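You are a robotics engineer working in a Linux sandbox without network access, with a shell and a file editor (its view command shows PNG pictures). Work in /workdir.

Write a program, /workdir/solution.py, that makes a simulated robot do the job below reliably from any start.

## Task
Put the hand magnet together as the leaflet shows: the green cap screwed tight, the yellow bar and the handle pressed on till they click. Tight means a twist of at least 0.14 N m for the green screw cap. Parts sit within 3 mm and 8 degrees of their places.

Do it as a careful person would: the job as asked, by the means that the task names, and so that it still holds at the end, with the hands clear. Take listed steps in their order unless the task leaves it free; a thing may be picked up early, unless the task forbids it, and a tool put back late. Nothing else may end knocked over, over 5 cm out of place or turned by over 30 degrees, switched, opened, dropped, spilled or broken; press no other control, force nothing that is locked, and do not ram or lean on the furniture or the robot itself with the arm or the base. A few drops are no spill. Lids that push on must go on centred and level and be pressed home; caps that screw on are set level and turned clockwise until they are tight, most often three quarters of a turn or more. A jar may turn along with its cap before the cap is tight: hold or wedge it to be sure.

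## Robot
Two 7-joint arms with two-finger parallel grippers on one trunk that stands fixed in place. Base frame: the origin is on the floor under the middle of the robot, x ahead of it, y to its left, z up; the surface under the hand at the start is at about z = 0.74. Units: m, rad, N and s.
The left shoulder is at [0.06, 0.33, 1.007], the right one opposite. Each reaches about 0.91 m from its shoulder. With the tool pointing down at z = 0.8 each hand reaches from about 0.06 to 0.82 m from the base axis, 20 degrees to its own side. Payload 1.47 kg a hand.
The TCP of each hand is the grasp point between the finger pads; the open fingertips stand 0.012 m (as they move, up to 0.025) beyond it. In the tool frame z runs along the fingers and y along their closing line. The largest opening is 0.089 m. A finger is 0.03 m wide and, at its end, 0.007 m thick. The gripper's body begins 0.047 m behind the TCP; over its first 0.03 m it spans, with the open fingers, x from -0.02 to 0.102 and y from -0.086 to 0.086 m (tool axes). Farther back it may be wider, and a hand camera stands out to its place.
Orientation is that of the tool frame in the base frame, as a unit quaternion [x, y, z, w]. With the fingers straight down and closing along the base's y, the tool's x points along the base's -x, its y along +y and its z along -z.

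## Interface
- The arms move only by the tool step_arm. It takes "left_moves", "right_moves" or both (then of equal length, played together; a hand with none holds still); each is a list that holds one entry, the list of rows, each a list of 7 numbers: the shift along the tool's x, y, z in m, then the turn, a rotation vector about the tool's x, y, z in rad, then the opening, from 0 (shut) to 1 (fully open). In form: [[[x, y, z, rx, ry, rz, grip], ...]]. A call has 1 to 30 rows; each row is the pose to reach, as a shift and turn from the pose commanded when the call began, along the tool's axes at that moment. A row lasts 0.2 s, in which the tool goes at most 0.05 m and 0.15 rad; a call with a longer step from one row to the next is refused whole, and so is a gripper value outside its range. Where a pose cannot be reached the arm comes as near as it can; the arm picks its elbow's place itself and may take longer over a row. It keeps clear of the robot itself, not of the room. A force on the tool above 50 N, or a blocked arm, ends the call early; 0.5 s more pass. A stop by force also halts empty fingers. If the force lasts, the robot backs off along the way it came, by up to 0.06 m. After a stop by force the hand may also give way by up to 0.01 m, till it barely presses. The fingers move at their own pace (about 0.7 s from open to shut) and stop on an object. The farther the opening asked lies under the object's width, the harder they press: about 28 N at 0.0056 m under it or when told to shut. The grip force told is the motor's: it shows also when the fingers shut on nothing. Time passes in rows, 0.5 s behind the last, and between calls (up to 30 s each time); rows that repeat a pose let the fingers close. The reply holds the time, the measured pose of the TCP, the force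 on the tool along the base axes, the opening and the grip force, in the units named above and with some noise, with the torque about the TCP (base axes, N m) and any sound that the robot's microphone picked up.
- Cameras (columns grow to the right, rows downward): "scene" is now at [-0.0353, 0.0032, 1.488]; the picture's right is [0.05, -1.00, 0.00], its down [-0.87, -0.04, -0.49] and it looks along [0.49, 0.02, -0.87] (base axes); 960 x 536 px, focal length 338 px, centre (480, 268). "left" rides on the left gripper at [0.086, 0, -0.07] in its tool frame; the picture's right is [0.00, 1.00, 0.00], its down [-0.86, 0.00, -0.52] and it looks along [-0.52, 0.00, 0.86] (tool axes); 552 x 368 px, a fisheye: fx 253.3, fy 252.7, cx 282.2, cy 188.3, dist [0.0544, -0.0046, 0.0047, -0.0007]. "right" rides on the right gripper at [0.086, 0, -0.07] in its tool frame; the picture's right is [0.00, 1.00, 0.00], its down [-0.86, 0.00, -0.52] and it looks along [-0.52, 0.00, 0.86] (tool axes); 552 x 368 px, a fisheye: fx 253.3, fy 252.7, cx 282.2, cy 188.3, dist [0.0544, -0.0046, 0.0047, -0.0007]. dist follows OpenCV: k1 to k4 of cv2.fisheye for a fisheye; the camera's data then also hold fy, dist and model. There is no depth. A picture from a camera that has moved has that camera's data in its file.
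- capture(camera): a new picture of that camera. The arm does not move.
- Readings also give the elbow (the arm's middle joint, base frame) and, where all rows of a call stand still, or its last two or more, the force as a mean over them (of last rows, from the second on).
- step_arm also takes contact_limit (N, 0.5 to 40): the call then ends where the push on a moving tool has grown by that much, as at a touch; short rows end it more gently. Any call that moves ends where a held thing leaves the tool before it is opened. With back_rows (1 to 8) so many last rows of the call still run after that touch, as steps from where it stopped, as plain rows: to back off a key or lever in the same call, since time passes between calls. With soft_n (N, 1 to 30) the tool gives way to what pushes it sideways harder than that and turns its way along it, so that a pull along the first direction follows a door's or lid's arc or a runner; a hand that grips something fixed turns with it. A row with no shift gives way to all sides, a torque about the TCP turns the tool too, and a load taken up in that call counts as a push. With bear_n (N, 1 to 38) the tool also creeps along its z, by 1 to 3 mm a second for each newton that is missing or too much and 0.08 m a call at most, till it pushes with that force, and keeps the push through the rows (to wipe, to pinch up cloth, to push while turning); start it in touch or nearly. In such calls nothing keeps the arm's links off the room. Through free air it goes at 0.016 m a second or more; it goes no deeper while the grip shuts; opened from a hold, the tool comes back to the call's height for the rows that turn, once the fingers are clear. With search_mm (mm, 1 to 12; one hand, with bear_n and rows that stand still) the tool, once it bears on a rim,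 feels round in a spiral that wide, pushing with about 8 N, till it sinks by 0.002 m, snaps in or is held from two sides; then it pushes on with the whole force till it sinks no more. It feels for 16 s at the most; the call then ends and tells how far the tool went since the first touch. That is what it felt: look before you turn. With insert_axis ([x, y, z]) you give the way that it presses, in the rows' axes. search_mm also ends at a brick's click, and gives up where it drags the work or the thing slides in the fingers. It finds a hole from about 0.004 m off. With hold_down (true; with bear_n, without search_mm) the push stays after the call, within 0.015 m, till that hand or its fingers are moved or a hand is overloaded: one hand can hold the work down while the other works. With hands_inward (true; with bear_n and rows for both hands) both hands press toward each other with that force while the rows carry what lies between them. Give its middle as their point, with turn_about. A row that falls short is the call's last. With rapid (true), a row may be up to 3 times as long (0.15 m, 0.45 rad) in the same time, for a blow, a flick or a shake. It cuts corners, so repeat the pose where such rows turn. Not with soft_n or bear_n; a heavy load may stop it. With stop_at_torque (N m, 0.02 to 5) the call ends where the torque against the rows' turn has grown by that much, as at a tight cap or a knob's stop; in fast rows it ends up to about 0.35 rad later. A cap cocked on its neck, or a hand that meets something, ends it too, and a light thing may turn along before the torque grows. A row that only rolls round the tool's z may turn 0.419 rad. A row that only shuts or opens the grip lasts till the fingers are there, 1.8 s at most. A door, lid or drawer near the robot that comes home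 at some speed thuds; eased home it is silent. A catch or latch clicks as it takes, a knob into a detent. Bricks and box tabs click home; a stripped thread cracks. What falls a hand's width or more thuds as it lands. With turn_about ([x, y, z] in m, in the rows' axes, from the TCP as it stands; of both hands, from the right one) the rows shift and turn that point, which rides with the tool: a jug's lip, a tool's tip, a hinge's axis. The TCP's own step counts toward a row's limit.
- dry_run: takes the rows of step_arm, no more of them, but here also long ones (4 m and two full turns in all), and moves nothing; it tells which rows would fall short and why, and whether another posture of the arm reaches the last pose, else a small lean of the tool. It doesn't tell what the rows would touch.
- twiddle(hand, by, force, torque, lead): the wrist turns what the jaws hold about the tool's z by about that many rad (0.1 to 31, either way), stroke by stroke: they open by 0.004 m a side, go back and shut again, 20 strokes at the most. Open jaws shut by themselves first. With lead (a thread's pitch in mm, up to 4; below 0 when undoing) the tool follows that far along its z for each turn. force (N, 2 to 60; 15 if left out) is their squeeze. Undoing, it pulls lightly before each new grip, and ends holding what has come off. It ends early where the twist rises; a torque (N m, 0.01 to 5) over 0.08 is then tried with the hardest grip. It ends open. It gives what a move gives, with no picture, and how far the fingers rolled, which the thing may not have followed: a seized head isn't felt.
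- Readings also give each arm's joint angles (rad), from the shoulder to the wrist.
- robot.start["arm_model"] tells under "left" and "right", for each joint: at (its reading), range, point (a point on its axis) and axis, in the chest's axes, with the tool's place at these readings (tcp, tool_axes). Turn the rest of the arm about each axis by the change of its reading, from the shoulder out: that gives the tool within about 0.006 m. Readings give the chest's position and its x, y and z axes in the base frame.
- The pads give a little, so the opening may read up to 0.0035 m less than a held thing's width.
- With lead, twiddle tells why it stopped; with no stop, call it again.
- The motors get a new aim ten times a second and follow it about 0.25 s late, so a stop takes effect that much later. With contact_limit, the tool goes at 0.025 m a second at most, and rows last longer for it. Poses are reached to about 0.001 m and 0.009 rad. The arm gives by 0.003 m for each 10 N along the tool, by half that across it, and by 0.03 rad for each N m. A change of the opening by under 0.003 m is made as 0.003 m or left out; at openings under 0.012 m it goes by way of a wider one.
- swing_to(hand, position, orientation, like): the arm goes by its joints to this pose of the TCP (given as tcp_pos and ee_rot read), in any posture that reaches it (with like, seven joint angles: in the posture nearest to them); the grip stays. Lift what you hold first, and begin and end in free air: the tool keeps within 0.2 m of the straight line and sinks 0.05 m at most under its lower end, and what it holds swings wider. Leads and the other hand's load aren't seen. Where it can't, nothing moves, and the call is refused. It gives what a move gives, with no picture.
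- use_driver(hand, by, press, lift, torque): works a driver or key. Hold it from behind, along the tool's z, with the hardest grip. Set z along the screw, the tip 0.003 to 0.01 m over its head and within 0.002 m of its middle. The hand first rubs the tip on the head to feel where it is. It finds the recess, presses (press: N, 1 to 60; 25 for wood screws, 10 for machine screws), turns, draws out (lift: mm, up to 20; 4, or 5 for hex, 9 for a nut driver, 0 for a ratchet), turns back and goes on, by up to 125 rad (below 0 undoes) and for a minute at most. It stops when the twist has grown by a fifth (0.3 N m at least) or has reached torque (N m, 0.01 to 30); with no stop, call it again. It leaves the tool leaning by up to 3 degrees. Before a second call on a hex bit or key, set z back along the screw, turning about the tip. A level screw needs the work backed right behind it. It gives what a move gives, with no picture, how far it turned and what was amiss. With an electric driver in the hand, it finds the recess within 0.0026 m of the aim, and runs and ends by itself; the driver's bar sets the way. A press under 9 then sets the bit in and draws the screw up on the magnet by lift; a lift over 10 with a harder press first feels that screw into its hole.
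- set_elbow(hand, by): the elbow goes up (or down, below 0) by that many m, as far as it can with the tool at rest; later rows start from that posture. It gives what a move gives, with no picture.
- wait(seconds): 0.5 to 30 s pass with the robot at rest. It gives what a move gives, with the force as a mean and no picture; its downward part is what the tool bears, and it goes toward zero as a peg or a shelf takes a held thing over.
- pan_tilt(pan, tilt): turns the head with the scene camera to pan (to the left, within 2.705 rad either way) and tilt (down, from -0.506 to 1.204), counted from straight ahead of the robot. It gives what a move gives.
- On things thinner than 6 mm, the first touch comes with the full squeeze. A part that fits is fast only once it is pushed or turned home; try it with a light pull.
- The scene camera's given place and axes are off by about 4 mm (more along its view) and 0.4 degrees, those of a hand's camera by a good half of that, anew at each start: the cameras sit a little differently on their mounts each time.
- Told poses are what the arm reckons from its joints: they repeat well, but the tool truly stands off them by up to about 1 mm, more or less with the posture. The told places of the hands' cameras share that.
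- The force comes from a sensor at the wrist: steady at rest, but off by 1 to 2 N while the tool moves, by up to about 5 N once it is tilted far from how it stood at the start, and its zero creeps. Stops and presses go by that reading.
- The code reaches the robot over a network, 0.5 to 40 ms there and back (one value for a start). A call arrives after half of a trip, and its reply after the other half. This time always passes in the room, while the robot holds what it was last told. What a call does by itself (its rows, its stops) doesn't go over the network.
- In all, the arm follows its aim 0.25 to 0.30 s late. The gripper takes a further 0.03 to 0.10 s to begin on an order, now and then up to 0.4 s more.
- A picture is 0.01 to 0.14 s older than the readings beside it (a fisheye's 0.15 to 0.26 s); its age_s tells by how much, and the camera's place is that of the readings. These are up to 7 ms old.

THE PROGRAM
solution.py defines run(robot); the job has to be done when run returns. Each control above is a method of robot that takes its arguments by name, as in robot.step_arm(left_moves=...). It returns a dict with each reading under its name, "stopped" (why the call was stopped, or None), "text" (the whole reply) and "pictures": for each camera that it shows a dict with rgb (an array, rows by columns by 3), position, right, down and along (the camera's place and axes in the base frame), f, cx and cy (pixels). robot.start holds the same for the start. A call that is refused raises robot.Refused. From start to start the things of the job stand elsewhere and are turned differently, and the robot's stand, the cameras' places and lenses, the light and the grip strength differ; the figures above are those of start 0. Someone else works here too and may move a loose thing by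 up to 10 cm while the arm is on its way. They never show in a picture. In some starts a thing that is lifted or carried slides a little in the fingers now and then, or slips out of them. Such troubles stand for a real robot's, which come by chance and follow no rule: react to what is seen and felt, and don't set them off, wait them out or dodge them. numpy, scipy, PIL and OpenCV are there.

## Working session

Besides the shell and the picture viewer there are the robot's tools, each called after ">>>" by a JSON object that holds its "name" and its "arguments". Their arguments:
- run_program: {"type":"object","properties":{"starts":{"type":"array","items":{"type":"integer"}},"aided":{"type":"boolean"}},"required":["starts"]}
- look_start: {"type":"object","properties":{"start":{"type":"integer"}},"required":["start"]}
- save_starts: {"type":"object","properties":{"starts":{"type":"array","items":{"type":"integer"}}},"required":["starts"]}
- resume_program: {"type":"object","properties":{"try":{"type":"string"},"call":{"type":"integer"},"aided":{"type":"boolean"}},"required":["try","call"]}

Start 0 reads:
clock: 0.0
left_tcp_pos: [0.353, 0.1691, 1.0955]
left_ee_rot: [0.0, 1.0, 0.0, 0.0]
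left_force: [0.0, 0.0, 0.0]
left_wrist_torque: [0.0, 0.0, 0.0]
left_opening: 0.0889
left_finger_force: 0.2
left_joint angles: [0.922, -0.511, -0.307, 2.126, -0.148, 1.508, -2.482]
left_elbow: [0.0118, 0.4189, 1.2871]
right_tcp_pos: [0.4402, -0.1413, 1.0264]
right_ee_rot: [-0.001, 1.0, 0.0, 0.0]
right_force: [0.0, 0.0, 0.0]
right_wrist_torque: [0.0, 0.0, 0.0]
right_opening: 0.0889
right_finger_force: 0.1
right_joint angles: [1.457, -0.304, -0.881, 2.058, -0.243, 1.288, -2.477]
right_elbow: [0.0941, -0.3901, 1.297]
chest position: [0.0001, 0.0001, 1.007]
chest axes: [[1.0, 0.0004, 0.0], [-0.0004, 1.0, 0.0], [0.0, 0.0, 1.0]]
head pan, tilt: [0.049, 1.056]
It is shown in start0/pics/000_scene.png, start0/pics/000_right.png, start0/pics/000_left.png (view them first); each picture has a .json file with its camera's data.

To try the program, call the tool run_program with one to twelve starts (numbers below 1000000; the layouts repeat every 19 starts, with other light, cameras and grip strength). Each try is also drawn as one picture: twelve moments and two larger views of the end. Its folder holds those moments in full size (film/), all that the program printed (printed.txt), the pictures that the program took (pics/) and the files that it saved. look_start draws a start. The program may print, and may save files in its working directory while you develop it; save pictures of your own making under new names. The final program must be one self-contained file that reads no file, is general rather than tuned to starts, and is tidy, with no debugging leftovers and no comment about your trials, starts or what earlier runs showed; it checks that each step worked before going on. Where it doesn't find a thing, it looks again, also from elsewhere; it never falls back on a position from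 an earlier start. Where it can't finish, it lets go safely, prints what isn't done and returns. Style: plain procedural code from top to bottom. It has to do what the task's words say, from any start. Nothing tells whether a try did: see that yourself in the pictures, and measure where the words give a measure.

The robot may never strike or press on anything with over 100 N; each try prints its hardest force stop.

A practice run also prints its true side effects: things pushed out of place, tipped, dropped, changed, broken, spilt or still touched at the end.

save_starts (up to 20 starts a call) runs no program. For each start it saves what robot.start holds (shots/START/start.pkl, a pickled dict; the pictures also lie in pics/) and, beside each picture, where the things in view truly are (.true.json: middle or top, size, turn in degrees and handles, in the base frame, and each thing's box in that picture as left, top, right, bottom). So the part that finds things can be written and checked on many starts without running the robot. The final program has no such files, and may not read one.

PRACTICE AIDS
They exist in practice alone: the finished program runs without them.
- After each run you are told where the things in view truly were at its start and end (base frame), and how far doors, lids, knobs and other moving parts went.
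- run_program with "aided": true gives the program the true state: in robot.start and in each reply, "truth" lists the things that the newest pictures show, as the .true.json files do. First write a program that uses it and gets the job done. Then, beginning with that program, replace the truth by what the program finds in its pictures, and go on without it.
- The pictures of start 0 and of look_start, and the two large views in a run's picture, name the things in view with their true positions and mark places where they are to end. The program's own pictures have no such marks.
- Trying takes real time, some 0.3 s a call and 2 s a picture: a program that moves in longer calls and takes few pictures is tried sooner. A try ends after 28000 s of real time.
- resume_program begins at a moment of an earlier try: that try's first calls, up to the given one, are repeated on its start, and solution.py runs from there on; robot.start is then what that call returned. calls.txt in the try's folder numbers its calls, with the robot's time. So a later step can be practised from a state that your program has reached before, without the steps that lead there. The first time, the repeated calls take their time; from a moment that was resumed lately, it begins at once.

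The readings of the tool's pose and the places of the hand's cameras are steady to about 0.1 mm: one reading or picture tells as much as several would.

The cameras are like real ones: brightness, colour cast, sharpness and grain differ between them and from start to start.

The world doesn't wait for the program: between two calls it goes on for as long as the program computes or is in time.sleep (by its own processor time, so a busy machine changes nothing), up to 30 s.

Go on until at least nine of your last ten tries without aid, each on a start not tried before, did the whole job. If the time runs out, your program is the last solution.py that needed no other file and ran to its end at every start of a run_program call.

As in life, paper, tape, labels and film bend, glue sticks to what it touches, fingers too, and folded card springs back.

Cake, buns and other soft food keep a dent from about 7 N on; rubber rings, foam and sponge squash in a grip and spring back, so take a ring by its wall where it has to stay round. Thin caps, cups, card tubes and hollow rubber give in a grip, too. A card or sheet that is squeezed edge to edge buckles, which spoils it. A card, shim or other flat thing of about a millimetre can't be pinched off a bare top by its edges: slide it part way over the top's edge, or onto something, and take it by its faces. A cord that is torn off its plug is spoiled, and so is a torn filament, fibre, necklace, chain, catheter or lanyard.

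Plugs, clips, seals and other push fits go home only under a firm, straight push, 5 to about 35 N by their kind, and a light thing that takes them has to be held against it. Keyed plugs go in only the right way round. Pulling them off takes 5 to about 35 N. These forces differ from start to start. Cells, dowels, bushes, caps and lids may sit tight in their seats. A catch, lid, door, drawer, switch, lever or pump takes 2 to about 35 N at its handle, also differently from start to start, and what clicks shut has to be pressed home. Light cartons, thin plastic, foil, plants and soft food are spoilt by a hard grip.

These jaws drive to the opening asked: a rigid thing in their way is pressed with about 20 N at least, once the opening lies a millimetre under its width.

```bash
cd /workdir; ls -laR . | head -50; for f in start0/pics/*.json; do echo $f; cat $f; echo; done; nproc; python3 -c "import cv2, scipy, numpy; print(cv2.__version__, scipy.__version__, numpy.__version__)"
```

```text
.:
total 16
drwxr-xr-x  4 agent agent 4096 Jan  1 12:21 .
drwxr-xr-x 22 root  root  4096 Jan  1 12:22 ..
drwxr-xr-x  2 agent agent 4096 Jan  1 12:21 pics
drwxr-xr-x  3 agent agent 4096 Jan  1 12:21 start0

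./pics:
total 8
drwxr-xr-x 2 agent agent 4096 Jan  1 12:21 .
drwxr-xr-x 4 agent agent 4096 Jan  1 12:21 ..

./start0:
total 12
drwxr-xr-x 3 agent agent 4096 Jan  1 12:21 .
drwxr-xr-x 4 agent agent 4096 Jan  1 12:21 ..
drwxr-xr-x 2 agent agent 4096 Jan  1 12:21 pics

./start0/pics:
total 1304
drwxr-xr-x 2 agent agent   4096 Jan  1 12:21 .
drwxr-xr-x 3 agent agent   4096 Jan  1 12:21 ..
-rw-r--r-- 1 agent agent    261 Jan  1  1970 000_left.json
-rw-r--r-- 1 agent agent 263463 Jan  1  1970 000_left.png
-rw-r--r-- 1 agent agent    274 Jan  1  1970 000_right.json
-rw-r--r-- 1 agent agent 341804 Jan  1  1970 000_right.png
-rw-r--r-- 1 agent agent    197 Jan  1  1970 000_scene.json
-rw-r--r-- 1 agent agent 701616 Jan  1  1970 000_scene.png
start0/pics/000_left.json
{"position": [0.267, 0.1694, 1.1668], "right": [0.0, 1.0, -0.0], "down": [0.8561, -0.0, 0.5169], "along": [0.5169, -0.0, -0.8561], "f": 253.3, "cx": 282.2, "cy": 188.3, "fy": 252.7, "dist": [0.0544, -0.0046, 0.0047, -0.0007], "model": "fisheye", "age_s": 0.188}
start0/pics/000_right.json
{"position": [0.3547, -0.1413, 1.0965], "right": [-0.0015, 1.0, -0.0001], "down": [0.8559, 0.0013, 0.5172], "along": [0.5172, 0.0007, -0.8559], "f": 253.3, "cx": 282.2, "cy": 188.3, "fy": 252.7, "dist": [0.0544, -0.0046, 0.0047, -0.0007], "model": "fisheye", "age_s": 0.199}
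start0/pics/000_scene.json
{"position": [-0.0353, 0.0032, 1.488], "right": [0.0485, -0.9988, 0.0], "down": [-0.8692, -0.0422, -0.4926], "along": [0.492, 0.0239, -0.8702], "f": 337.8, "cx": 480.0, "cy": 268.0, "age_s": 0.106}
2
4.12.0 1.16.1 2.3.5
```

View /workdir/start0/pics/000_scene.png

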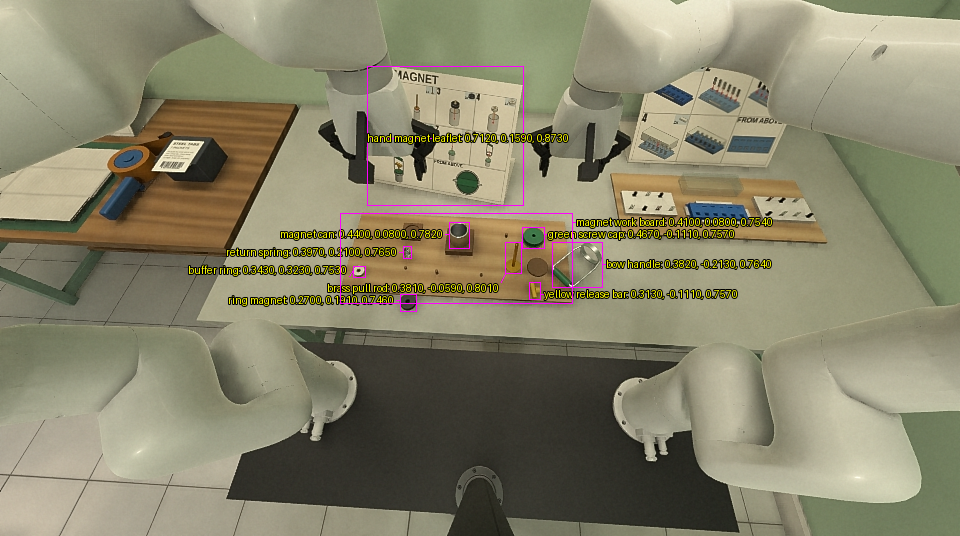

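View /workdir/start0/pics/000_right.png

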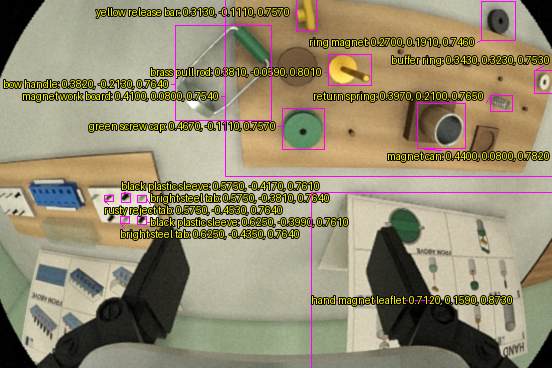

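View /workdir/start0/pics/000_left.png

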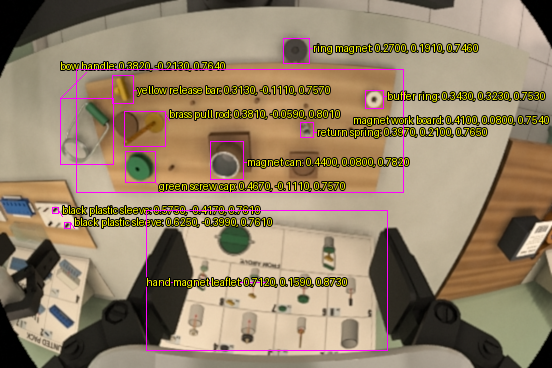

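>>> {"name": "save_starts", "arguments": {"starts": [0,1,2,3,4,5,6,7,8,9,10,11,12,13,14,15,16,17,18]}}

```text
shots/0: start.pkl, pics/000_scene.true.json, pics/000_right.true.json, pics/000_left.true.json
shots/1: start.pkl, pics/000_scene.true.json, pics/000_right.true.json, pics/000_left.true.json
shots/2: start.pkl, pics/000_scene.true.json, pics/000_right.true.json, pics/000_left.true.json
shots/3: start.pkl, pics/000_scene.true.json, pics/000_right.true.json, pics/000_left.true.json
shots/4: start.pkl, pics/000_scene.true.json, pics/000_right.true.json, pics/000_left.true.json
shots/5: start.pkl, pics/000_scene.true.json, pics/000_right.true.json, pics/000_left.true.json
shots/6: start.pkl, pics/000_scene.true.json, pics/000_right.true.json, pics/000_left.true.json
shots/7: start.pkl, pics/000_scene.true.json, pics/000_right.true.json, pics/000_left.true.json
shots/8: start.pkl, pics/000_scene.true.json, pics/000_right.true.json, pics/000_left.true.json
shots/9: start.pkl, pics/000_scene.true.json, pics/000_right.true.json, pics/000_left.true.json
shots/10: start.pkl, pics/000_scene.true.json, pics/000_right.true.json, pics/000_left.true.json
shots/11: start.pkl, pics/000_scene.true.json, pics/000_right.true.json, pics/000_left.true.json
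shots/12: start.pkl, pics/000_scene.true.json, pics/000_right.true.json, pics/000_left.true.json
shots/13: start.pkl, pics/000_scene.true.json, pics/000_right.true.json, pics/000_left.true.json
shots/14: start.pkl, pics/000_scene.true.json, pics/000_right.true.json, pics/000_left.true.json
shots/15: start.pkl, pics/000_scene.true.json, pics/000_right.true.json, pics/000_left.true.json
shots/16: start.pkl, pics/000_scene.true.json, pics/000_right.true.json, pics/000_left.true.json
shots/17: start.pkl, pics/000_scene.true.json, pics/000_right.true.json, pics/000_left.true.json
shots/18: start.pkl, pics/000_scene.true.json, pics/000_right.true.json, pics/000_left.true.json
```

```bash
cd /workdir; ls shots/0 shots/0/pics; python3 -c "
import json
for c in ['scene','left']:
  d=json.load(open(f'shots/0/pics/000_{c}.true.json'))
  print(type(d))
  if isinstance(d,dict):
    for k,v in d.items(): print(k,v)
  else:
    for x in d: print(x)
import pickle
s=pickle.load(open('shots/0/start.pkl','rb'))
for k,v in s.items():
  if k!='pictures': print(k,v)
print(s['pictures'].keys())
"
```

```text
shots/0:
pics
start.pkl

shots/0/pics:
000_left.json
000_left.png
000_left.true.json
000_right.json
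000_right.png
000_right.true.json
000_scene.json
000_scene.png
000_scene.true.json
<class 'dict'>
time_s 0.0
things [{'name': 'brass pull rod', 'centre': [0.381, -0.059, 0.801], 'size': [0.039, 0.039, 0.104], 'yaw': 48.0, 'tilt': 0, 'foot_top_z': [0.749, 0.853], 'box': [505, 242, 521, 273]}, {'name': 'ring magnet', 'centre': [0.27, 0.191, 0.746], 'size': [0.038, 0.038, 0.012], 'yaw': -127.0, 'tilt': 0, 'foot_top_z': [0.74, 0.752], 'box': [400, 294, 416, 311]}, {'name': 'buffer ring', 'centre': [0.343, 0.323, 0.753], 'size': [0.028, 0.028, 0.009], 'yaw': -99.0, 'tilt': 0, 'foot_top_z': [0.749, 0.758], 'box': [353, 266, 365, 277]}, {'name': 'return spring', 'centre': [0.397, 0.21, 0.765], 'size': [0.016, 0.015, 0.033], 'yaw': -88.0, 'tilt': 0, 'foot_top_z': [0.749, 0.782], 'box': [403, 246, 411, 258]}, {'name': 'green screw cap', 'centre': [0.467, -0.111, 0.757], 'size': [0.059, 0.059, 0.016], 'yaw': 12.0, 'tilt': 0, 'foot_top_z': [0.749, 0.765], 'box': [522, 227, 544, 248]}, {'name': 'yellow release bar', 'centre': [0.313, -0.111, 0.757], 'size': [0.042, 0.016, 0.02], 'yaw': -170.0, 'tilt': 90, 'foot_top_z': [0.749, 0.765], 'box': [529, 282, 540, 299]}, {'name': 'bow handle', 'centre': [0.382, -0.213, 0.764], 'size': [0.076, 0.061, 0.114], 'yaw': -139.0, 'tilt': 97, 'foot_top_z': [0.727, 0.802], 'box': [552, 242, 602, 287]}, {'name': 'magnet can', 'centre': [0.44, 0.08, 0.782], 'size': [0.046, 0.046, 0.062], 'yaw': -90.0, 'tilt': 0, 'foot_top_z': [0.751, 0.813], 'box': [449, 222, 469, 248]}, {'name': 'magnet work board', 'centre': [0.41, 0.08, 0.754], 'size': [0.56, 0.24, 0.029], 'yaw': -90.0, 'tilt': 0, 'foot_top_z': [0.74, 0.769], 'box': [340, 213, 572, 303]}, {'name': 'bright steel tab', 'centre': [0.575, -0.381, 0.764], 'size': [0.01, 0.001, 0.026], 'yaw': -90.0, 'tilt':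 0, 'foot_top_z': [0.751, 0.777]}, {'name': 'black plastic sleeve', 'centre': [0.575, -0.417, 0.761], 'size': [0.01, 0.008, 0.021], 'yaw': -90.0, 'tilt': 0, 'foot_top_z': [0.751, 0.772]}, {'name': 'black plastic sleeve', 'centre': [0.625, -0.399, 0.761], 'size': [0.01, 0.008, 0.021], 'yaw': -90.0, 'tilt': 0, 'foot_top_z': [0.751, 0.772]}, {'name': 'rusty reject tab', 'centre': [0.575, -0.453, 0.764], 'size': [0.01, 0.001, 0.026], 'yaw': -90.0, 'tilt': 0, 'foot_top_z': [0.751, 0.777]}, {'name': 'bright steel tab', 'centre': [0.625, -0.435, 0.764], 'size': [0.01, 0.001, 0.026], 'yaw': -90.0, 'tilt': 0, 'foot_top_z': [0.751, 0.777]}, {'name': 'hand magnet leaflet', 'centre': [0.712, 0.159, 0.873], 'size': [0.42, 0.193, 0.265], 'yaw': -100.0, 'tilt': 0, 'foot_top_z': [0.74, 1.005], 'box': [367, 66, 523, 205]}]
<class 'dict'>
time_s 0.0
things [{'name': 'brass pull rod', 'centre': [0.381, -0.059, 0.801], 'size': [0.039, 0.039, 0.104], 'yaw': 48.0, 'tilt': 0, 'foot_top_z': [0.749, 0.853], 'box': [124, 111, 165, 146]}, {'name': 'ring magnet', 'centre': [0.27, 0.191, 0.746], 'size': [0.038, 0.038, 0.012], 'yaw': -127.0, 'tilt': 0, 'foot_top_z': [0.74, 0.752], 'box': [283, 38, 309, 63]}, {'name': 'buffer ring', 'centre': [0.343, 0.323, 0.753], 'size': [0.028, 0.028, 0.009], 'yaw': -99.0, 'tilt': 0, 'foot_top_z': [0.749, 0.758], 'box': [365, 90, 383, 108]}, {'name': 'return spring', 'centre': [0.397, 0.21, 0.765], 'size': [0.016, 0.015, 0.033], 'yaw': -88.0, 'tilt': 0, 'foot_top_z': [0.749, 0.782], 'box': [300, 122, 313, 137]}, {'name': 'green screw cap', 'centre': [0.467, -0.111, 0.757], 'size': [0.059, 0.059, 0.016], 'yaw': 12.0, 'tilt': 0, 'foot_top_z': [0.749, 0.765], 'box': [125, 151, 155, 182]}, {'name': 'yellow release bar', 'centre': [0.313, -0.111, 0.757], 'size': [0.042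, 0.016, 0.02], 'yaw': -170.0, 'tilt': 90, 'foot_top_z': [0.749, 0.765], 'box': [112, 75, 133, 103]}, {'name': 'bow handle', 'centre': [0.382, -0.213, 0.764], 'size': [0.076, 0.061, 0.114], 'yaw': -139.0, 'tilt': 97, 'foot_top_z': [0.727, 0.802], 'box': [60, 98, 113, 164]}, {'name': 'magnet can', 'centre': [0.44, 0.08, 0.782], 'size': [0.046, 0.046, 0.062], 'yaw': -90.0, 'tilt': 0, 'foot_top_z': [0.751, 0.813], 'box': [210, 141, 243, 179]}, {'name': 'magnet work board', 'centre': [0.41, 0.08, 0.754], 'size': [0.56, 0.24, 0.029], 'yaw': -90.0, 'tilt': 0, 'foot_top_z': [0.74, 0.769], 'box': [76, 69, 403, 192]}, {'name': 'bright steel tab', 'centre': [0.575, -0.381, 0.764], 'size': [0.01, 0.001, 0.026], 'yaw': -90.0, 'tilt': 0, 'foot_top_z': [0.751, 0.777]}, {'name': 'black plastic sleeve', 'centre': [0.575, -0.417, 0.761], 'size': [0.01, 0.008, 0.021], 'yaw': -90.0, 'tilt': 0, 'foot_top_z': [0.751, 0.772], 'box': [52, 207, 58, 213]}, {'name': 'black plastic sleeve', 'centre': [0.625, -0.399, 0.761], 'size': [0.01, 0.008, 0.021], 'yaw': -90.0, 'tilt': 0, 'foot_top_z': [0.751, 0.772], 'box': [64, 222, 70, 228]}, {'name': 'rusty reject tab', 'centre': [0.575, -0.453, 0.764], 'size': [0.01, 0.001, 0.026], 'yaw': -90.0, 'tilt': 0, 'foot_top_z': [0.751, 0.777]}, {'name': 'bright steel tab', 'centre': [0.625, -0.435, 0.764], 'size': [0.01, 0.001, 0.026], 'yaw': -90.0, 'tilt': 0, 'foot_top_z': [0.751, 0.777]}, {'name': 'hand magnet leaflet', 'centre': [0.712, 0.159, 0.873], 'size': [0.42, 0.193, 0.265], 'yaw': -100.0, 'tilt': 0, 'foot_top_z': [0.74, 1.005], 'box': [146, 210, 387, 350]}]
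stopped None
text clock: 0.0
left_tcp_pos: [0.353, 0.1691, 1.0955]
left_ee_rot: [0.0, 1.0, 0.0, 0.0]
left_force: [0.0, 0.0, 0.0]
left_wrist_torque: [0.0, 0.0, 0.0]
left_opening: 0.0889
left_finger_force: 0.2
left_joint angles: [0.922, -0.511, -0.307, 2.126, -0.148, 1.508, -2.482]
left_elbow: [0.0118, 0.4189, 1.2871]
right_tcp_pos: [0.4402, -0.1413, 1.0264]
right_ee_rot: [-0.001, 1.0, 0.0, 0.0]
right_force: [0.0, 0.0, 0.0]
right_wrist_torque: [0.0, 0.0, 0.0]
right_opening: 0.0889
right_finger_force: 0.1
right_joint angles: [1.457, -0.304, -0.881, 2.058, -0.243, 1.288, -2.477]
right_elbow: [0.0941, -0.3901, 1.297]
chest position: [0.0001, 0.0001, 1.007]
chest axes: [[1.0, 0.0004, 0.0], [-0.0004, 1.0, 0.0], [0.0, 0.0, 1.0]]
head pan, tilt: [0.049, 1.056]
clock 0.0
left_tcp_pos [0.353, 0.1691, 1.0955]
left_ee_rot [0.0, 1.0, 0.0, 0.0]
left_force [0.0, 0.0, 0.0]
left_wrist_torque [0.0, 0.0, 0.0]
left_opening 0.0889
left_finger_force 0.2
left_joint angles [0.922, -0.511, -0.307, 2.126, -0.148, 1.508, -2.482]
left_elbow [0.0118, 0.4189, 1.2871]
right_tcp_pos [0.4402, -0.1413, 1.0264]
right_ee_rot [-0.001, 1.0, 0.0, 0.0]
right_force [0.0, 0.0, 0.0]
right_wrist_torque [0.0, 0.0, 0.0]
right_opening 0.0889
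right_finger_force 0.1
right_joint angles [1.457, -0.304, -0.881, 2.058, -0.243, 1.288, -2.477]
right_elbow [0.0941, -0.3901, 1.297]
chest position [0.0001, 0.0001, 1.007]
chest axes [[1.0, 0.0004, 0.0], [-0.0004, 1.0, 0.0], [0.0, 0.0, 1.0]]
head pan, tilt [0.049, 1.056]
arm_model {'left': {'at': [0.92153, -0.51173, -0.30805, 2.12511, -0.14905, 1.50849, -2.48133], 'range': [[-3.05433, 3.05433], [-2.02458, 2.05949], [-3.05433, 3.05433], [-0.05236, 3.15905], [-3.05433, 3.05433], [-1.65806, 3.10669], [-3.05433, 3.05433]], 'point': [[0.06, 0.33, 0.0], [0.06, 0.33, 0.0], [-0.0267, 0.4443, 0.2555], [0.0123, 0.4191, 0.28], [0.2931, 0.2157, 0.3352], [0.2931, 0.2157, 0.3352], [0.3532, 0.169, 0.2382]], 'axis': [[0.0, 0.0, -1.0], [0.7965, 0.6046, 0.0], [0.296, -0.39, -0.8719], [0.5992, 0.7867, -0.1485], [-0.7883, 0.6122, 0.0622], [0.6133, 0.7898, -0.0002], [0.0001, 0.0002, 1.0]], 'slides': [False, False, False, False, False, False, False], 'tcp': [0.3531, 0.169, 0.0884], 'tool_axes': [[-1.0, -0.0001, 0.0001], [-0.0001, 1.0, -0.0002], [-0.0001, -0.0002, -1.0]]}, 'right': {'at': [1.45648, -0.30421, -0.88209, 2.05862, -0.24347, 1.28788, -2.47627], 'range': [[-3.05433, 3.05433], [-2.02458, 2.05949], [-3.05433, 3.05433], [-0.05236, 3.15905], [-3.05433, 3.05433], [-1.65806, 3.10669], [-3.05433, 3.05433]], 'point': [[0.06, -0.33, 0.0], [0.06, -0.33, 0.0], [0.05, -0.4172, 0.2795], [0.0939, -0.3902, 0.2895], [0.3804, -0.1885, 0.2662], [0.3804, -0.1885, 0.2662], [0.4401, -0.1415, 0.1692]], 'axis': [[0.0, 0.0, 1.0], [-0.9935, 0.114, 0.0], [-0.0341, -0.2976, 0.9541], [-0.5475, 0.8043, 0.2312], [0.7546, 0.5939, -0.279], [-0.6185, 0.7858, -0.0003], [0.0002, -0.0002, -1.0]], 'slides': [False, False, False, False, False, False, False], 'tcp': [0.4402, -0.1415, 0.0194], 'tool_axes': [[-1.0, -0.0015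, -0.0002], [-0.0015, 1.0, -0.0002], [0.0002, -0.0002, -1.0]]}}
dict_keys(['scene', 'right', 'left'])
```

View /workdir/shots/0/pics/000_scene.png

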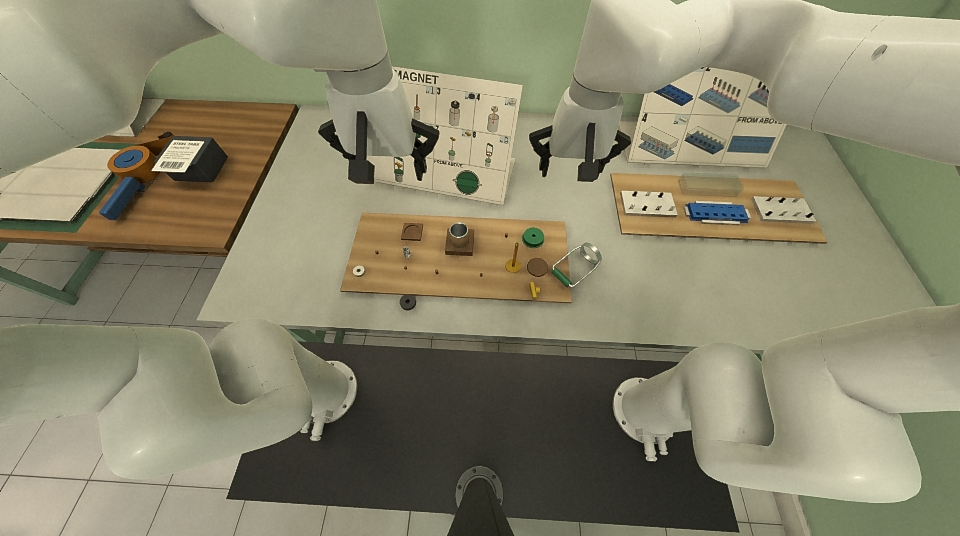

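```bash
cd /workdir; cat > layouts.py <<'E'
import json,pickle
import numpy as np
names=['magnet work board','magnet can','brass pull rod','ring magnet','buffer ring','return spring','green screw cap','yellow release bar','bow handle','hand magnet leaflet']
for s in range(19):
    d=json.load(open(f'shots/{s}/pics/000_scene.true.json'))
    st=pickle.load(open(f'shots/{s}/start.pkl','rb'))
    print('--- start',s, st['left_tcp_pos'], st['right_tcp_pos'], st['head pan, tilt'] if 'head pan, tilt' in st else '', st['chest position'], st['chest axes'][0])
    for n in names:
        for t in d['things']:
            if t['name']==n: print('  %-20s'%n,t['centre'],t['size'],t['yaw'],t['tilt'],t['foot_top_z'])
    print('  others:',[(t['name'],t['centre']) for t in d['things'] if t['name'] not in names][:4])
E
python3 layouts.py
```

```text
--- start 0 [0.353, 0.1691, 1.0955] [0.4402, -0.1413, 1.0264] [0.049, 1.056] [0.0001, 0.0001, 1.007] [1.0, 0.0004, 0.0]
  magnet work board    [0.41, 0.08, 0.754] [0.56, 0.24, 0.029] -90.0 0 [0.74, 0.769]
  magnet can           [0.44, 0.08, 0.782] [0.046, 0.046, 0.062] -90.0 0 [0.751, 0.813]
  brass pull rod       [0.381, -0.059, 0.801] [0.039, 0.039, 0.104] 48.0 0 [0.749, 0.853]
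  ring magnet          [0.27, 0.191, 0.746] [0.038, 0.038, 0.012] -127.0 0 [0.74, 0.752]
  buffer ring          [0.343, 0.323, 0.753] [0.028, 0.028, 0.009] -99.0 0 [0.749, 0.758]
  return spring        [0.397, 0.21, 0.765] [0.016, 0.015, 0.033] -88.0 0 [0.749, 0.782]
  green screw cap      [0.467, -0.111, 0.757] [0.059, 0.059, 0.016] 12.0 0 [0.749, 0.765]
  yellow release bar   [0.313, -0.111, 0.757] [0.042, 0.016, 0.02] -170.0 90 [0.749, 0.765]
  bow handle           [0.382, -0.213, 0.764] [0.076, 0.061, 0.114] -139.0 97 [0.727, 0.802]
  hand magnet leaflet  [0.712, 0.159, 0.873] [0.42, 0.193, 0.265] -100.0 0 [0.74, 1.005]
  others: [('bright steel tab', [0.575, -0.381, 0.764]), ('black plastic sleeve', [0.575, -0.417, 0.761]), ('black plastic sleeve', [0.625, -0.399, 0.761]), ('rusty reject tab', [0.575, -0.453, 0.764])]
--- start 1 [0.379, 0.2656, 1.065] [0.4548, -0.0866, 1.0513] [0.23, 1.047] [-0.0, -0.0, 1.007] [1.0, 0.0004, 0.0]
  magnet work board    [0.46, 0.08, 0.754] [0.56, 0.24, 0.029] -90.0 0 [0.74, 0.769]
  magnet can           [0.49, 0.08, 0.782] [0.046, 0.046, 0.062] -90.0 0 [0.751, 0.813]
  brass pull rod       [0.253, 0.193, 0.745] [0.039, 0.039, 0.104] -144.0 106 [0.709, 0.781]
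  ring magnet          [0.41, 0.321, 0.755] [0.038, 0.038, 0.012] 16.0 0 [0.749, 0.761]
  buffer ring          [0.506, 0.304, 0.753] [0.028, 0.028, 0.009] -158.0 0 [0.749, 0.758]
  return spring        [0.477, 0.186, 0.765] [0.016, 0.015, 0.033] -144.0 0 [0.749, 0.782]
  green screw cap      [0.336, 0.024, 0.756] [0.059, 0.059, 0.016] 44.0 17 [0.736, 0.776]
  yellow release bar   [0.361, -0.126, 0.757] [0.042, 0.016, 0.02] -109.0 90 [0.749, 0.765]
  bow handle           [0.501, -0.076, 0.769] [0.076, 0.061, 0.114] -171.0 103 [0.726, 0.811]
  hand magnet leaflet  [0.768, -0.006, 0.873] [0.42, 0.193, 0.265] -102.0 0 [0.74, 1.005]
  others: [('bright steel tab', [0.625, -0.381, 0.764])]
--- start 2 [0.4127, 0.2096, 1.0573] [0.4411, -0.1405, 1.0341] [0.236, 1.073] [-0.0, 0.0001, 1.0069] [1.0, 0.0004, 0.0]
  magnet work board    [0.41, 0.08, 0.754] [0.56, 0.24, 0.029] -90.0 0 [0.74, 0.769]
  magnet can           [0.44, 0.08, 0.782] [0.046, 0.046, 0.062] -90.0 0 [0.751, 0.813]
  brass pull rod       [0.375, 0.147, 0.801] [0.039, 0.039, 0.104] -105.0 0 [0.749, 0.853]
  ring magnet          [0.401, 0.32, 0.755] [0.038, 0.038, 0.012] 69.0 0 [0.749, 0.761]
  buffer ring          [0.25, 0.041, 0.744] [0.028, 0.028, 0.009] -24.0 0 [0.74, 0.749]
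  return spring        [0.456, 0.024, 0.765] [0.016, 0.015, 0.033] -22.0 0 [0.749, 0.782]
  green screw cap      [0.463, -0.126, 0.757] [0.059, 0.059, 0.016] -75.0 0 [0.749, 0.765]
  yellow release bar   [0.312, 0.213, 0.757] [0.042, 0.016, 0.02] 60.0 90 [0.749, 0.765]
  bow handle           [0.366, -0.05, 0.769] [0.076, 0.061, 0.114] 107.0 103 [0.726, 0.811]
  hand magnet leaflet  [0.724, 0.058, 0.873] [0.42, 0.193, 0.265] -77.0 0 [0.74, 1.005]
  others: [('bright steel tab', [0.575, -0.381, 0.764]), ('black plastic sleeve', [0.575, -0.417, 0.761]), ('black plastic sleeve', [0.625, -0.399, 0.761]), ('rusty reject tab', [0.575, -0.453, 0.764])]
--- start 3 [0.4153, 0.2035, 1.0164] [0.3716, -0.1235, 1.1003] [0.237, 1.068] [0.0002, -0.0001, 1.0071] [1.0, 0.0004, 0.0]
  magnet work board    [0.41, 0.03, 0.754] [0.56, 0.24, 0.029] -90.0 0 [0.74, 0.769]
  magnet can           [0.44, 0.03, 0.782] [0.046, 0.046, 0.062] -90.0 0 [0.751, 0.813]
  brass pull rod       [0.368, 0.4, 0.752] [0.039, 0.039, 0.104] -171.0 99 [0.717, 0.786]
  ring magnet          [0.467, 0.277, 0.755] [0.038, 0.038, 0.012] 70.0 0 [0.749, 0.761]
  buffer ring          [0.37, 0.099, 0.753] [0.028, 0.028, 0.009] 165.0 0 [0.749, 0.758]
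  return spring        [0.467, -0.032, 0.765] [0.016, 0.015, 0.033] 142.0 0 [0.749, 0.782]
  green screw cap      [0.332, 0.006, 0.757] [0.059, 0.059, 0.016] -106.0 0 [0.749, 0.765]
  yellow release bar   [0.274, -0.089, 0.748] [0.042, 0.016, 0.02] 102.0 90 [0.74, 0.756]
  bow handle           [0.45, -0.219, 0.764] [0.076, 0.061, 0.114] 10.0 108 [0.717, 0.81]
  hand magnet leaflet  [0.686, -0.025, 0.873] [0.42, 0.193, 0.265] -98.0 0 [0.74, 1.005]
  others: []
--- start 4 [0.4547, 0.2624, 1.0141] [0.4219, -0.191, 1.0633] [0.169, 0.988] [-0.0, -0.0001, 1.007] [1.0, 0.0004, 0.0]
  magnet work board    [0.51, 0.03, 0.754] [0.56, 0.24, 0.029] -90.0 0 [0.74, 0.769]
  magnet can           [0.54, 0.03, 0.782] [0.046, 0.046, 0.062] -90.0 0 [0.751, 0.813]
  brass pull rod       [0.464, -0.089, 0.801] [0.039, 0.039, 0.104] 161.0 0 [0.749, 0.853]
  ring magnet          [0.386, 0.029, 0.754] [0.038, 0.038, 0.012] -62.0 26 [0.737, 0.77]
  buffer ring          [0.355, 0.213, 0.744] [0.028, 0.028, 0.009] 175.0 0 [0.74, 0.749]
  return spring        [0.519, -0.059, 0.765] [0.016, 0.015, 0.033] 54.0 0 [0.749, 0.782]
  green screw cap      [0.569, -0.176, 0.757] [0.059, 0.059, 0.016] -117.0 0 [0.749, 0.765]
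  yellow release bar   [0.375, -0.127, 0.748] [0.042, 0.016, 0.02] 87.0 90 [0.74, 0.756]
  bow handle           [0.489, 0.14, 0.77] [0.076, 0.061, 0.114] 89.0 101 [0.728, 0.812]
  hand magnet leaflet  [0.771, 0.106, 0.873] [0.42, 0.193, 0.265] -92.0 0 [0.74, 1.005]
  others: []
--- start 5 [0.5834, 0.3223, 1.021] [0.4409, -0.1402, 1.0377] [0.038, 1.065] [0.0, -0.0002, 1.0071] [1.0, 0.0004, 0.0]
  magnet work board    [0.41, 0.03, 0.754] [0.56, 0.24, 0.029] -90.0 0 [0.74, 0.769]
  magnet can           [0.44, 0.03, 0.782] [0.046, 0.046, 0.062] -90.0 0 [0.751, 0.813]
  brass pull rod       [0.422, 0.105, 0.801] [0.039, 0.039, 0.104] 38.0 0 [0.749, 0.853]
  ring magnet          [0.419, 0.299, 0.755] [0.038, 0.038, 0.012] 132.0 0 [0.749, 0.761]
  buffer ring          [0.248, 0.18, 0.744] [0.028, 0.028, 0.009] 143.0 0 [0.74, 0.749]
  return spring        [0.267, -0.121, 0.748] [0.016, 0.015, 0.033] 91.0 90 [0.74, 0.755]
  green screw cap      [0.286, 0.059, 0.756] [0.059, 0.059, 0.016] 15.0 17 [0.738, 0.774]
  yellow release bar   [0.262, -0.042, 0.748] [0.042, 0.016, 0.02] 23.0 90 [0.74, 0.756]
  bow handle           [0.438, -0.141, 0.771] [0.076, 0.061, 0.114] -97.0 100 [0.725, 0.818]
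  hand magnet leaflet  [0.714, -0.011, 0.873] [0.42, 0.193, 0.265] -76.0 0 [0.74, 1.005]
  others: [('bright steel tab', [0.575, -0.431, 0.764]), ('black plastic sleeve', [0.575, -0.467, 0.761])]
--- start 6 [0.462, 0.0281, 1.0617] [0.4014, -0.3195, 1.0537] [-0.223, 0.944] [0.0, -0.0, 1.007] [1.0, 0.0004, 0.0]
  magnet work board    [0.51, -0.07, 0.754] [0.56, 0.24, 0.029] -90.0 0 [0.74, 0.769]
  magnet can           [0.54, -0.07, 0.782] [0.046, 0.046, 0.062] -90.0 0 [0.751, 0.813]
  brass pull rod       [0.474, -0.225, 0.801] [0.039, 0.039, 0.104] 92.0 0 [0.749, 0.853]
  ring magnet          [0.425, 0.038, 0.755] [0.038, 0.038, 0.012] -90.0 0 [0.749, 0.761]
  buffer ring          [0.507, 0.027, 0.753] [0.028, 0.028, 0.009] -108.0 0 [0.749, 0.758]
  return spring        [0.534, 0.08, 0.765] [0.016, 0.015, 0.033] -98.0 0 [0.749, 0.782]
  green screw cap      [0.547, -0.295, 0.757] [0.059, 0.059, 0.016] 121.0 0 [0.749, 0.765]
  yellow release bar   [0.455, -0.094, 0.757] [0.042, 0.016, 0.02] 100.0 90 [0.749, 0.765]
  bow handle           [0.437, -0.314, 0.765] [0.076, 0.061, 0.114] 4.0 107 [0.716, 0.814]
  hand magnet leaflet  [0.8, -0.116, 0.873] [0.42, 0.193, 0.265] -79.0 0 [0.74, 1.005]
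  others: []
--- start 7 [0.4424, 0.1357, 1.0621] [0.3929, -0.2444, 1.1086] [-0.033, 1.016] [0.0001, -0.0, 1.0071] [1.0, 0.0004, 0.0]
  magnet work board    [0.46, -0.02, 0.754] [0.56, 0.24, 0.029] -90.0 0 [0.74, 0.769]
  magnet can           [0.49, -0.02, 0.782] [0.046, 0.046, 0.062] -90.0 0 [0.751, 0.813]
  brass pull rod       [0.377, 0.006, 0.801] [0.039, 0.039, 0.104] 180.0 0 [0.749, 0.853]
  ring magnet          [0.375, 0.096, 0.755] [0.038, 0.038, 0.012] 58.0 0 [0.749, 0.761]
  buffer ring          [0.409, -0.054, 0.753] [0.028, 0.028, 0.009] 78.0 0 [0.749, 0.758]
  return spring        [0.367, 0.186, 0.765] [0.016, 0.015, 0.033] 156.0 0 [0.749, 0.782]
  green screw cap      [0.52, -0.14, 0.757] [0.059, 0.059, 0.016] -90.0 0 [0.749, 0.765]
  yellow release bar   [0.315, -0.142, 0.748] [0.042, 0.016, 0.02] -165.0 90 [0.74, 0.756]
  bow handle           [0.434, -0.127, 0.769] [0.076, 0.061, 0.114] 124.0 103 [0.726, 0.811]
  hand magnet leaflet  [0.788, -0.005, 0.873] [0.42, 0.193, 0.265] -72.0 0 [0.74, 1.005]
  others: []
--- start 8 [0.4547, 0.085, 1.0208] [0.3767, -0.2673, 1.0834] [-0.253, 1.0] [0.0001, -0.0001, 1.007] [1.0, 0.0004, 0.0]
  magnet work board    [0.46, -0.02, 0.754] [0.56, 0.24, 0.029] -90.0 0 [0.74, 0.769]
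  magnet can           [0.49, -0.02, 0.782] [0.046, 0.046, 0.062] -90.0 0 [0.751, 0.813]
  brass pull rod       [0.353, -0.016, 0.801] [0.039, 0.039, 0.104] -12.0 0 [0.749, 0.853]
  ring magnet          [0.392, 0.14, 0.755] [0.038, 0.038, 0.012] 120.0 0 [0.749, 0.761]
  buffer ring          [0.336, -0.206, 0.752] [0.028, 0.028, 0.009] -81.0 36 [0.738, 0.765]
  return spring        [0.393, 0.21, 0.765] [0.016, 0.015, 0.033] 180.0 0 [0.749, 0.782]
  green screw cap      [0.492, -0.11, 0.757] [0.059, 0.059, 0.016] 71.0 0 [0.749, 0.765]
  yellow release bar   [0.478, 0.045, 0.757] [0.042, 0.016, 0.02] 9.0 90 [0.749, 0.765]
  bow handle           [0.414, -0.281, 0.767] [0.076, 0.061, 0.114] 50.0 104 [0.715, 0.819]
  hand magnet leaflet  [0.781, -0.04, 0.873] [0.42, 0.193, 0.265] -106.0 0 [0.74, 1.005]
  others: []
--- start 9 [0.3845, 0.2567, 1.1103] [0.4463, -0.1221, 1.0554] [0.197, 0.958] [-0.0001, -0.0, 1.0072] [1.0, 0.0, 0.0]
  magnet work board    [0.56, 0.08, 0.754] [0.56, 0.24, 0.029] -90.0 0 [0.74, 0.769]
  magnet can           [0.59, 0.08, 0.782] [0.046, 0.046, 0.062] -90.0 0 [0.751, 0.813]
  brass pull rod       [0.531, 0.441, 0.751] [0.039, 0.039, 0.104] 178.0 99 [0.721, 0.782]
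  ring magnet          [0.476, 0.019, 0.755] [0.038, 0.038, 0.012] -19.0 0 [0.749, 0.761]
  buffer ring          [0.599, 0.137, 0.753] [0.028, 0.028, 0.009] -90.0 0 [0.749, 0.758]
  return spring        [0.386, -0.031, 0.756] [0.016, 0.015, 0.033] -40.0 0 [0.74, 0.773]
  green screw cap      [0.621, -0.103, 0.757] [0.059, 0.059, 0.016] -114.0 0 [0.749, 0.765]
  yellow release bar   [0.473, -0.057, 0.757] [0.042, 0.016, 0.02] 93.0 90 [0.749, 0.765]
  bow handle           [0.44, -0.162, 0.764] [0.076, 0.061, 0.114] -34.0 108 [0.717, 0.81]
  others: []
--- start 10 [0.3439, 0.1881, 1.1142] [0.3879, -0.0529, 1.0717] [0.112, 0.941] [-0.0, -0.0002, 1.007] [1.0, 0.0004, 0.0]
  magnet work board    [0.56, 0.08, 0.754] [0.56, 0.24, 0.029] -90.0 0 [0.74, 0.769]
  magnet can           [0.59, 0.08, 0.782] [0.046, 0.046, 0.062] -90.0 0 [0.751, 0.813]
  brass pull rod       [0.457, 0.284, 0.801] [0.039, 0.039, 0.104] -73.0 0 [0.749, 0.853]
  ring magnet          [0.571, 0.328, 0.755] [0.038, 0.038, 0.012] -26.0 0 [0.749, 0.761]
  buffer ring          [0.442, 0.147, 0.753] [0.028, 0.028, 0.009] 12.0 0 [0.749, 0.758]
  return spring        [0.543, 0.031, 0.765] [0.016, 0.015, 0.033] 134.0 0 [0.749, 0.782]
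  green screw cap      [0.551, -0.068, 0.757] [0.059, 0.059, 0.016] -39.0 0 [0.749, 0.765]
  yellow release bar   [0.526, 0.176, 0.757] [0.042, 0.016, 0.02] -148.0 90 [0.749, 0.765]
  bow handle           [0.427, 0.048, 0.764] [0.076, 0.061, 0.114] 29.0 97 [0.727, 0.802]
  others: []
--- start 11 [0.3858, 0.0664, 1.1004] [0.5587, -0.3315, 1.0125] [-0.044, 1.058] [0.0001, 0.0001, 1.007] [1.0, 0.0, 0.0]
  magnet work board    [0.41, -0.07, 0.754] [0.56, 0.24, 0.029] -90.0 0 [0.74, 0.769]
  magnet can           [0.44, -0.07, 0.782] [0.046, 0.046, 0.062] -90.0 0 [0.751, 0.813]
  brass pull rod       [0.438, 0.291, 0.751] [0.039, 0.039, 0.104] 173.0 99 [0.717, 0.786]
  ring magnet          [0.446, 0.13, 0.755] [0.038, 0.038, 0.012] 104.0 0 [0.749, 0.761]
  buffer ring          [0.366, -0.191, 0.753] [0.028, 0.028, 0.009] -147.0 0 [0.749, 0.758]
  return spring        [0.314, 0.135, 0.765] [0.016, 0.015, 0.033] 59.0 0 [0.749, 0.782]
  green screw cap      [0.299, 0.012, 0.757] [0.059, 0.059, 0.016] 75.0 0 [0.749, 0.765]
  yellow release bar   [0.271, -0.216, 0.751] [0.042, 0.016, 0.02] 61.0 70 [0.737, 0.765]
  bow handle           [0.33, -0.34, 0.764] [0.076, 0.061, 0.114] -138.0 97 [0.727, 0.802]
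  hand magnet leaflet  [0.661, -0.14, 0.873] [0.42, 0.193, 0.265] -91.0 0 [0.74, 1.005]
  others: [('bright steel tab', [0.575, -0.531, 0.764]), ('black plastic sleeve', [0.625, -0.549, 0.761]), ('black plastic sleeve', [0.575, -0.567, 0.761]), ('bright steel tab', [0.625, -0.585, 0.764])]
--- start 12 [0.4177, 0.1987, 1.0305] [0.4361, -0.1531, 1.0138] [0.213, 1.018] [-0.0001, -0.0001, 1.007] [1.0, 0.0004, 0.0]
  magnet work board    [0.51, 0.08, 0.754] [0.56, 0.24, 0.029] -90.0 0 [0.74, 0.769]
  magnet can           [0.54, 0.08, 0.782] [0.046, 0.046, 0.062] -90.0 0 [0.751, 0.813]
  brass pull rod       [0.51, -0.001, 0.801] [0.039, 0.039, 0.104] 103.0 0 [0.749, 0.853]
  ring magnet          [0.377, 0.236, 0.751] [0.038, 0.038, 0.012] -3.0 18 [0.74, 0.763]
  buffer ring          [0.539, 0.349, 0.753] [0.028, 0.028, 0.009] -80.0 0 [0.749, 0.758]
  return spring        [0.413, 0.038, 0.765] [0.016, 0.015, 0.033] 0.0 0 [0.749, 0.782]
  green screw cap      [0.566, -0.096, 0.757] [0.059, 0.059, 0.016] 97.0 0 [0.749, 0.765]
  yellow release bar   [0.36, 0.073, 0.748] [0.042, 0.016, 0.02] -3.0 90 [0.74, 0.756]
  bow handle           [0.411, -0.151, 0.764] [0.076, 0.061, 0.114] -102.0 108 [0.717, 0.81]
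  hand magnet leaflet  [0.806, -0.002, 0.873] [0.42, 0.193, 0.265] -75.0 0 [0.74, 1.005]
  others: [('bright steel tab', [0.675, -0.381, 0.764]), ('black plastic sleeve', [0.675, -0.417, 0.761])]
--- start 13 [0.4162, 0.2042, 1.065] [0.4264, -0.18, 1.0195] [0.154, 0.953] [-0.0001, 0.0, 1.0069] [1.0, 0.0004, 0.0]
  magnet work board    [0.51, 0.03, 0.754] [0.56, 0.24, 0.029] -90.0 0 [0.74, 0.769]
  magnet can           [0.54, 0.03, 0.782] [0.046, 0.046, 0.062] -90.0 0 [0.751, 0.813]
  brass pull rod       [0.441, 0.184, 0.801] [0.039, 0.039, 0.104] -70.0 0 [0.749, 0.853]
  ring magnet          [0.461, 0.281, 0.755] [0.038, 0.038, 0.012] 88.0 0 [0.749, 0.761]
  buffer ring          [0.469, -0.079, 0.753] [0.028, 0.028, 0.009] 177.0 0 [0.749, 0.758]
  return spring        [0.41, 0.261, 0.765] [0.016, 0.015, 0.033] 169.0 0 [0.749, 0.782]
  green screw cap      [0.571, -0.2, 0.757] [0.059, 0.059, 0.016] 54.0 0 [0.749, 0.765]
  yellow release bar   [0.419, -0.116, 0.757] [0.042, 0.016, 0.02] -117.0 90 [0.749, 0.765]
  bow handle           [0.578, -0.053, 0.773] [0.076, 0.061, 0.114] 148.0 98 [0.724, 0.822]
  hand magnet leaflet  [0.791, -0.027, 0.873] [0.42, 0.193, 0.265] -93.0 0 [0.74, 1.005]
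  others: [('bright steel tab', [0.675, -0.431, 0.764])]
--- start 14 [0.4029, 0.2275, 1.0825] [0.4672, -0.1724, 1.0097] [0.143, 0.946] [0.0001, 0.0, 1.007] [1.0, 0.0004, 0.0]
  magnet work board    [0.51, 0.08, 0.754] [0.56, 0.24, 0.029] -90.0 0 [0.74, 0.769]
  magnet can           [0.54, 0.08, 0.782] [0.046, 0.046, 0.062] -90.0 0 [0.751, 0.813]
  brass pull rod       [0.534, 0.381, 0.792] [0.039, 0.039, 0.104] 65.0 0 [0.74, 0.844]
  ring magnet          [0.426, 0.098, 0.755] [0.038, 0.038, 0.012] 84.0 0 [0.749, 0.761]
  buffer ring          [0.569, 0.008, 0.753] [0.028, 0.028, 0.009] -96.0 0 [0.749, 0.758]
  return spring        [0.536, 0.129, 0.765] [0.016, 0.015, 0.033] 115.0 0 [0.749, 0.782]
  green screw cap      [0.496, -0.215, 0.754] [0.059, 0.059, 0.016] -88.0 12 [0.74, 0.768]
  yellow release bar   [0.406, 0.032, 0.757] [0.042, 0.016, 0.02] 111.0 90 [0.749, 0.765]
  bow handle           [0.422, -0.083, 0.769] [0.076, 0.061, 0.114] 178.0 103 [0.726, 0.811]
  others: [('black plastic sleeve', [0.675, -0.417, 0.761]), ('black plastic sleeve', [0.725, -0.399, 0.761]), ('rusty reject tab', [0.675, -0.453, 0.764])]
--- start 15 [0.4196, 0.1958, 1.0102] [0.41, -0.214, 1.0637] [0.119, 0.934] [-0.0001, 0.0001, 1.0071] [1.0, 0.0004, 0.0]
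  magnet work board    [0.56, 0.08, 0.754] [0.56, 0.24, 0.029] -90.0 0 [0.74, 0.769]
  magnet can           [0.59, 0.08, 0.782] [0.046, 0.046, 0.062] -90.0 0 [0.751, 0.813]
  brass pull rod       [0.587, 0.151, 0.801] [0.039, 0.039, 0.104] 119.0 0 [0.749, 0.853]
  ring magnet          [0.495, 0.28, 0.755] [0.038, 0.038, 0.012] -175.0 0 [0.749, 0.761]
  buffer ring          [0.436, -0.059, 0.751] [0.028, 0.028, 0.009] -68.0 34 [0.737, 0.766]
  return spring        [0.399, -0.012, 0.756] [0.016, 0.015, 0.033] -176.0 0 [0.74, 0.773]
  green screw cap      [0.589, -0.054, 0.757] [0.059, 0.059, 0.016] -112.0 0 [0.749, 0.765]
  yellow release bar   [0.489, -0.122, 0.757] [0.042, 0.016, 0.02] -134.0 90 [0.749, 0.765]
  bow handle           [0.531, -0.209, 0.764] [0.076, 0.061, 0.114] 127.0 97 [0.727, 0.802]
  others: []
--- start 16 [0.4515, 0.2356, 1.0408] [0.4417, -0.1366, 1.0555] [-0.099, 0.96] [0.0, -0.0001, 1.0068] [1.0, 0.0, 0.0]
  magnet work board    [0.56, 0.03, 0.754] [0.56, 0.24, 0.029] -90.0 0 [0.74, 0.769]
  magnet can           [0.59, 0.03, 0.782] [0.046, 0.046, 0.062] -90.0 0 [0.751, 0.813]
  brass pull rod       [0.411, 0.169, 0.792] [0.039, 0.039, 0.104] 105.0 0 [0.74, 0.844]
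  ring magnet          [0.622, 0.254, 0.755] [0.038, 0.038, 0.012] 1.0 0 [0.749, 0.761]
  buffer ring          [0.474, 0.132, 0.753] [0.028, 0.028, 0.009] 21.0 0 [0.749, 0.758]
  return spring        [0.517, -0.247, 0.765] [0.016, 0.015, 0.033] 139.0 0 [0.749, 0.782]
  green screw cap      [0.62, -0.168, 0.757] [0.059, 0.059, 0.016] 33.0 0 [0.749, 0.765]
  yellow release bar   [0.454, -0.173, 0.757] [0.042, 0.016, 0.02] 121.0 90 [0.749, 0.765]
  bow handle           [0.458, -0.057, 0.769] [0.076, 0.061, 0.114] 178.0 103 [0.726, 0.811]
  others: []
--- start 17 [0.4262, 0.1804, 1.0746] [0.411, -0.2141, 1.0438] [-0.119, 1.079] [-0.0001, 0.0001, 1.0069] [1.0, 0.0004, 0.0]
  magnet work board    [0.41, 0.08, 0.754] [0.56, 0.24, 0.029] -90.0 0 [0.74, 0.769]
  magnet can           [0.44, 0.08, 0.782] [0.046, 0.046, 0.062] -90.0 0 [0.751, 0.813]
  brass pull rod       [0.253, 0.161, 0.792] [0.039, 0.039, 0.104] 40.0 0 [0.74, 0.844]
  ring magnet          [0.321, 0.131, 0.755] [0.038, 0.038, 0.012] 128.0 0 [0.749, 0.761]
  buffer ring          [0.31, 0.038, 0.753] [0.028, 0.028, 0.009] -124.0 0 [0.749, 0.758]
  return spring        [0.416, -0.058, 0.765] [0.016, 0.015, 0.033] 27.0 0 [0.749, 0.782]
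  green screw cap      [0.298, -0.175, 0.757] [0.059, 0.059, 0.016] 138.0 0 [0.749, 0.765]
  yellow release bar   [0.467, 0.203, 0.761] [0.042, 0.016, 0.02] -166.0 0 [0.751, 0.771]
  bow handle           [0.44, -0.164, 0.764] [0.076, 0.061, 0.114] 172.0 97 [0.727, 0.802]
  hand magnet leaflet  [0.727, 0.027, 0.873] [0.42, 0.193, 0.265] -105.0 0 [0.74, 1.005]
  others: [('bright steel tab', [0.575, -0.381, 0.764]), ('black plastic sleeve', [0.575, -0.417, 0.761]), ('black plastic sleeve', [0.625, -0.399, 0.761]), ('rusty reject tab', [0.575, -0.453, 0.764])]
--- start 18 [0.4632, 0.4309, 1.1043] [0.5289, -0.0741, 1.1106] [0.108, 1.058] [-0.0001, 0.0, 1.007] [1.0, 0.0, 0.0]
  magnet work board    [0.41, 0.08, 0.754] [0.56, 0.24, 0.029] -90.0 0 [0.74, 0.769]
  magnet can           [0.44, 0.08, 0.782] [0.046, 0.046, 0.062] -90.0 0 [0.751, 0.813]
  brass pull rod       [0.335, 0.286, 0.801] [0.039, 0.039, 0.104] 19.0 0 [0.749, 0.853]
  ring magnet          [0.327, 0.143, 0.755] [0.038, 0.038, 0.012] 86.0 0 [0.749, 0.761]
  buffer ring          [0.257, 0.174, 0.744] [0.028, 0.028, 0.009] 109.0 0 [0.74, 0.749]
  return spring        [0.452, 0.003, 0.765] [0.016, 0.015, 0.033] 20.0 0 [0.749, 0.782]
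  green screw cap      [0.278, 0.027, 0.754] [0.059, 0.059, 0.016] -85.0 13 [0.739, 0.77]
  yellow release bar   [0.446, -0.145, 0.757] [0.042, 0.016, 0.02] 45.0 90 [0.749, 0.765]
  bow handle           [0.452, -0.065, 0.769] [0.076, 0.061, 0.114] 172.0 103 [0.726, 0.811]
  hand magnet leaflet  [0.736, 0.094, 0.873] [0.42, 0.193, 0.265] -98.0 0 [0.74, 1.005]
  others: []
```

```bash
cd /workdir; python3 -c "
import cv2,numpy as np
for k in range(3):
  ims=[]
  for s in range(1+6*k,7+6*k):
    im=cv2.imread(f'shots/{s}/pics/000_scene.png')[40:380,180:800].copy()
    cv2.putText(im,str(s),(5,25),0,1,(0,0,255),2)
    ims.append(im)
  cv2.imwrite(f'm{k}.png',np.vstack([np.hstack(ims[i:i+2]) for i in (0,2,4)]))
"
```

```text
(no output)
```

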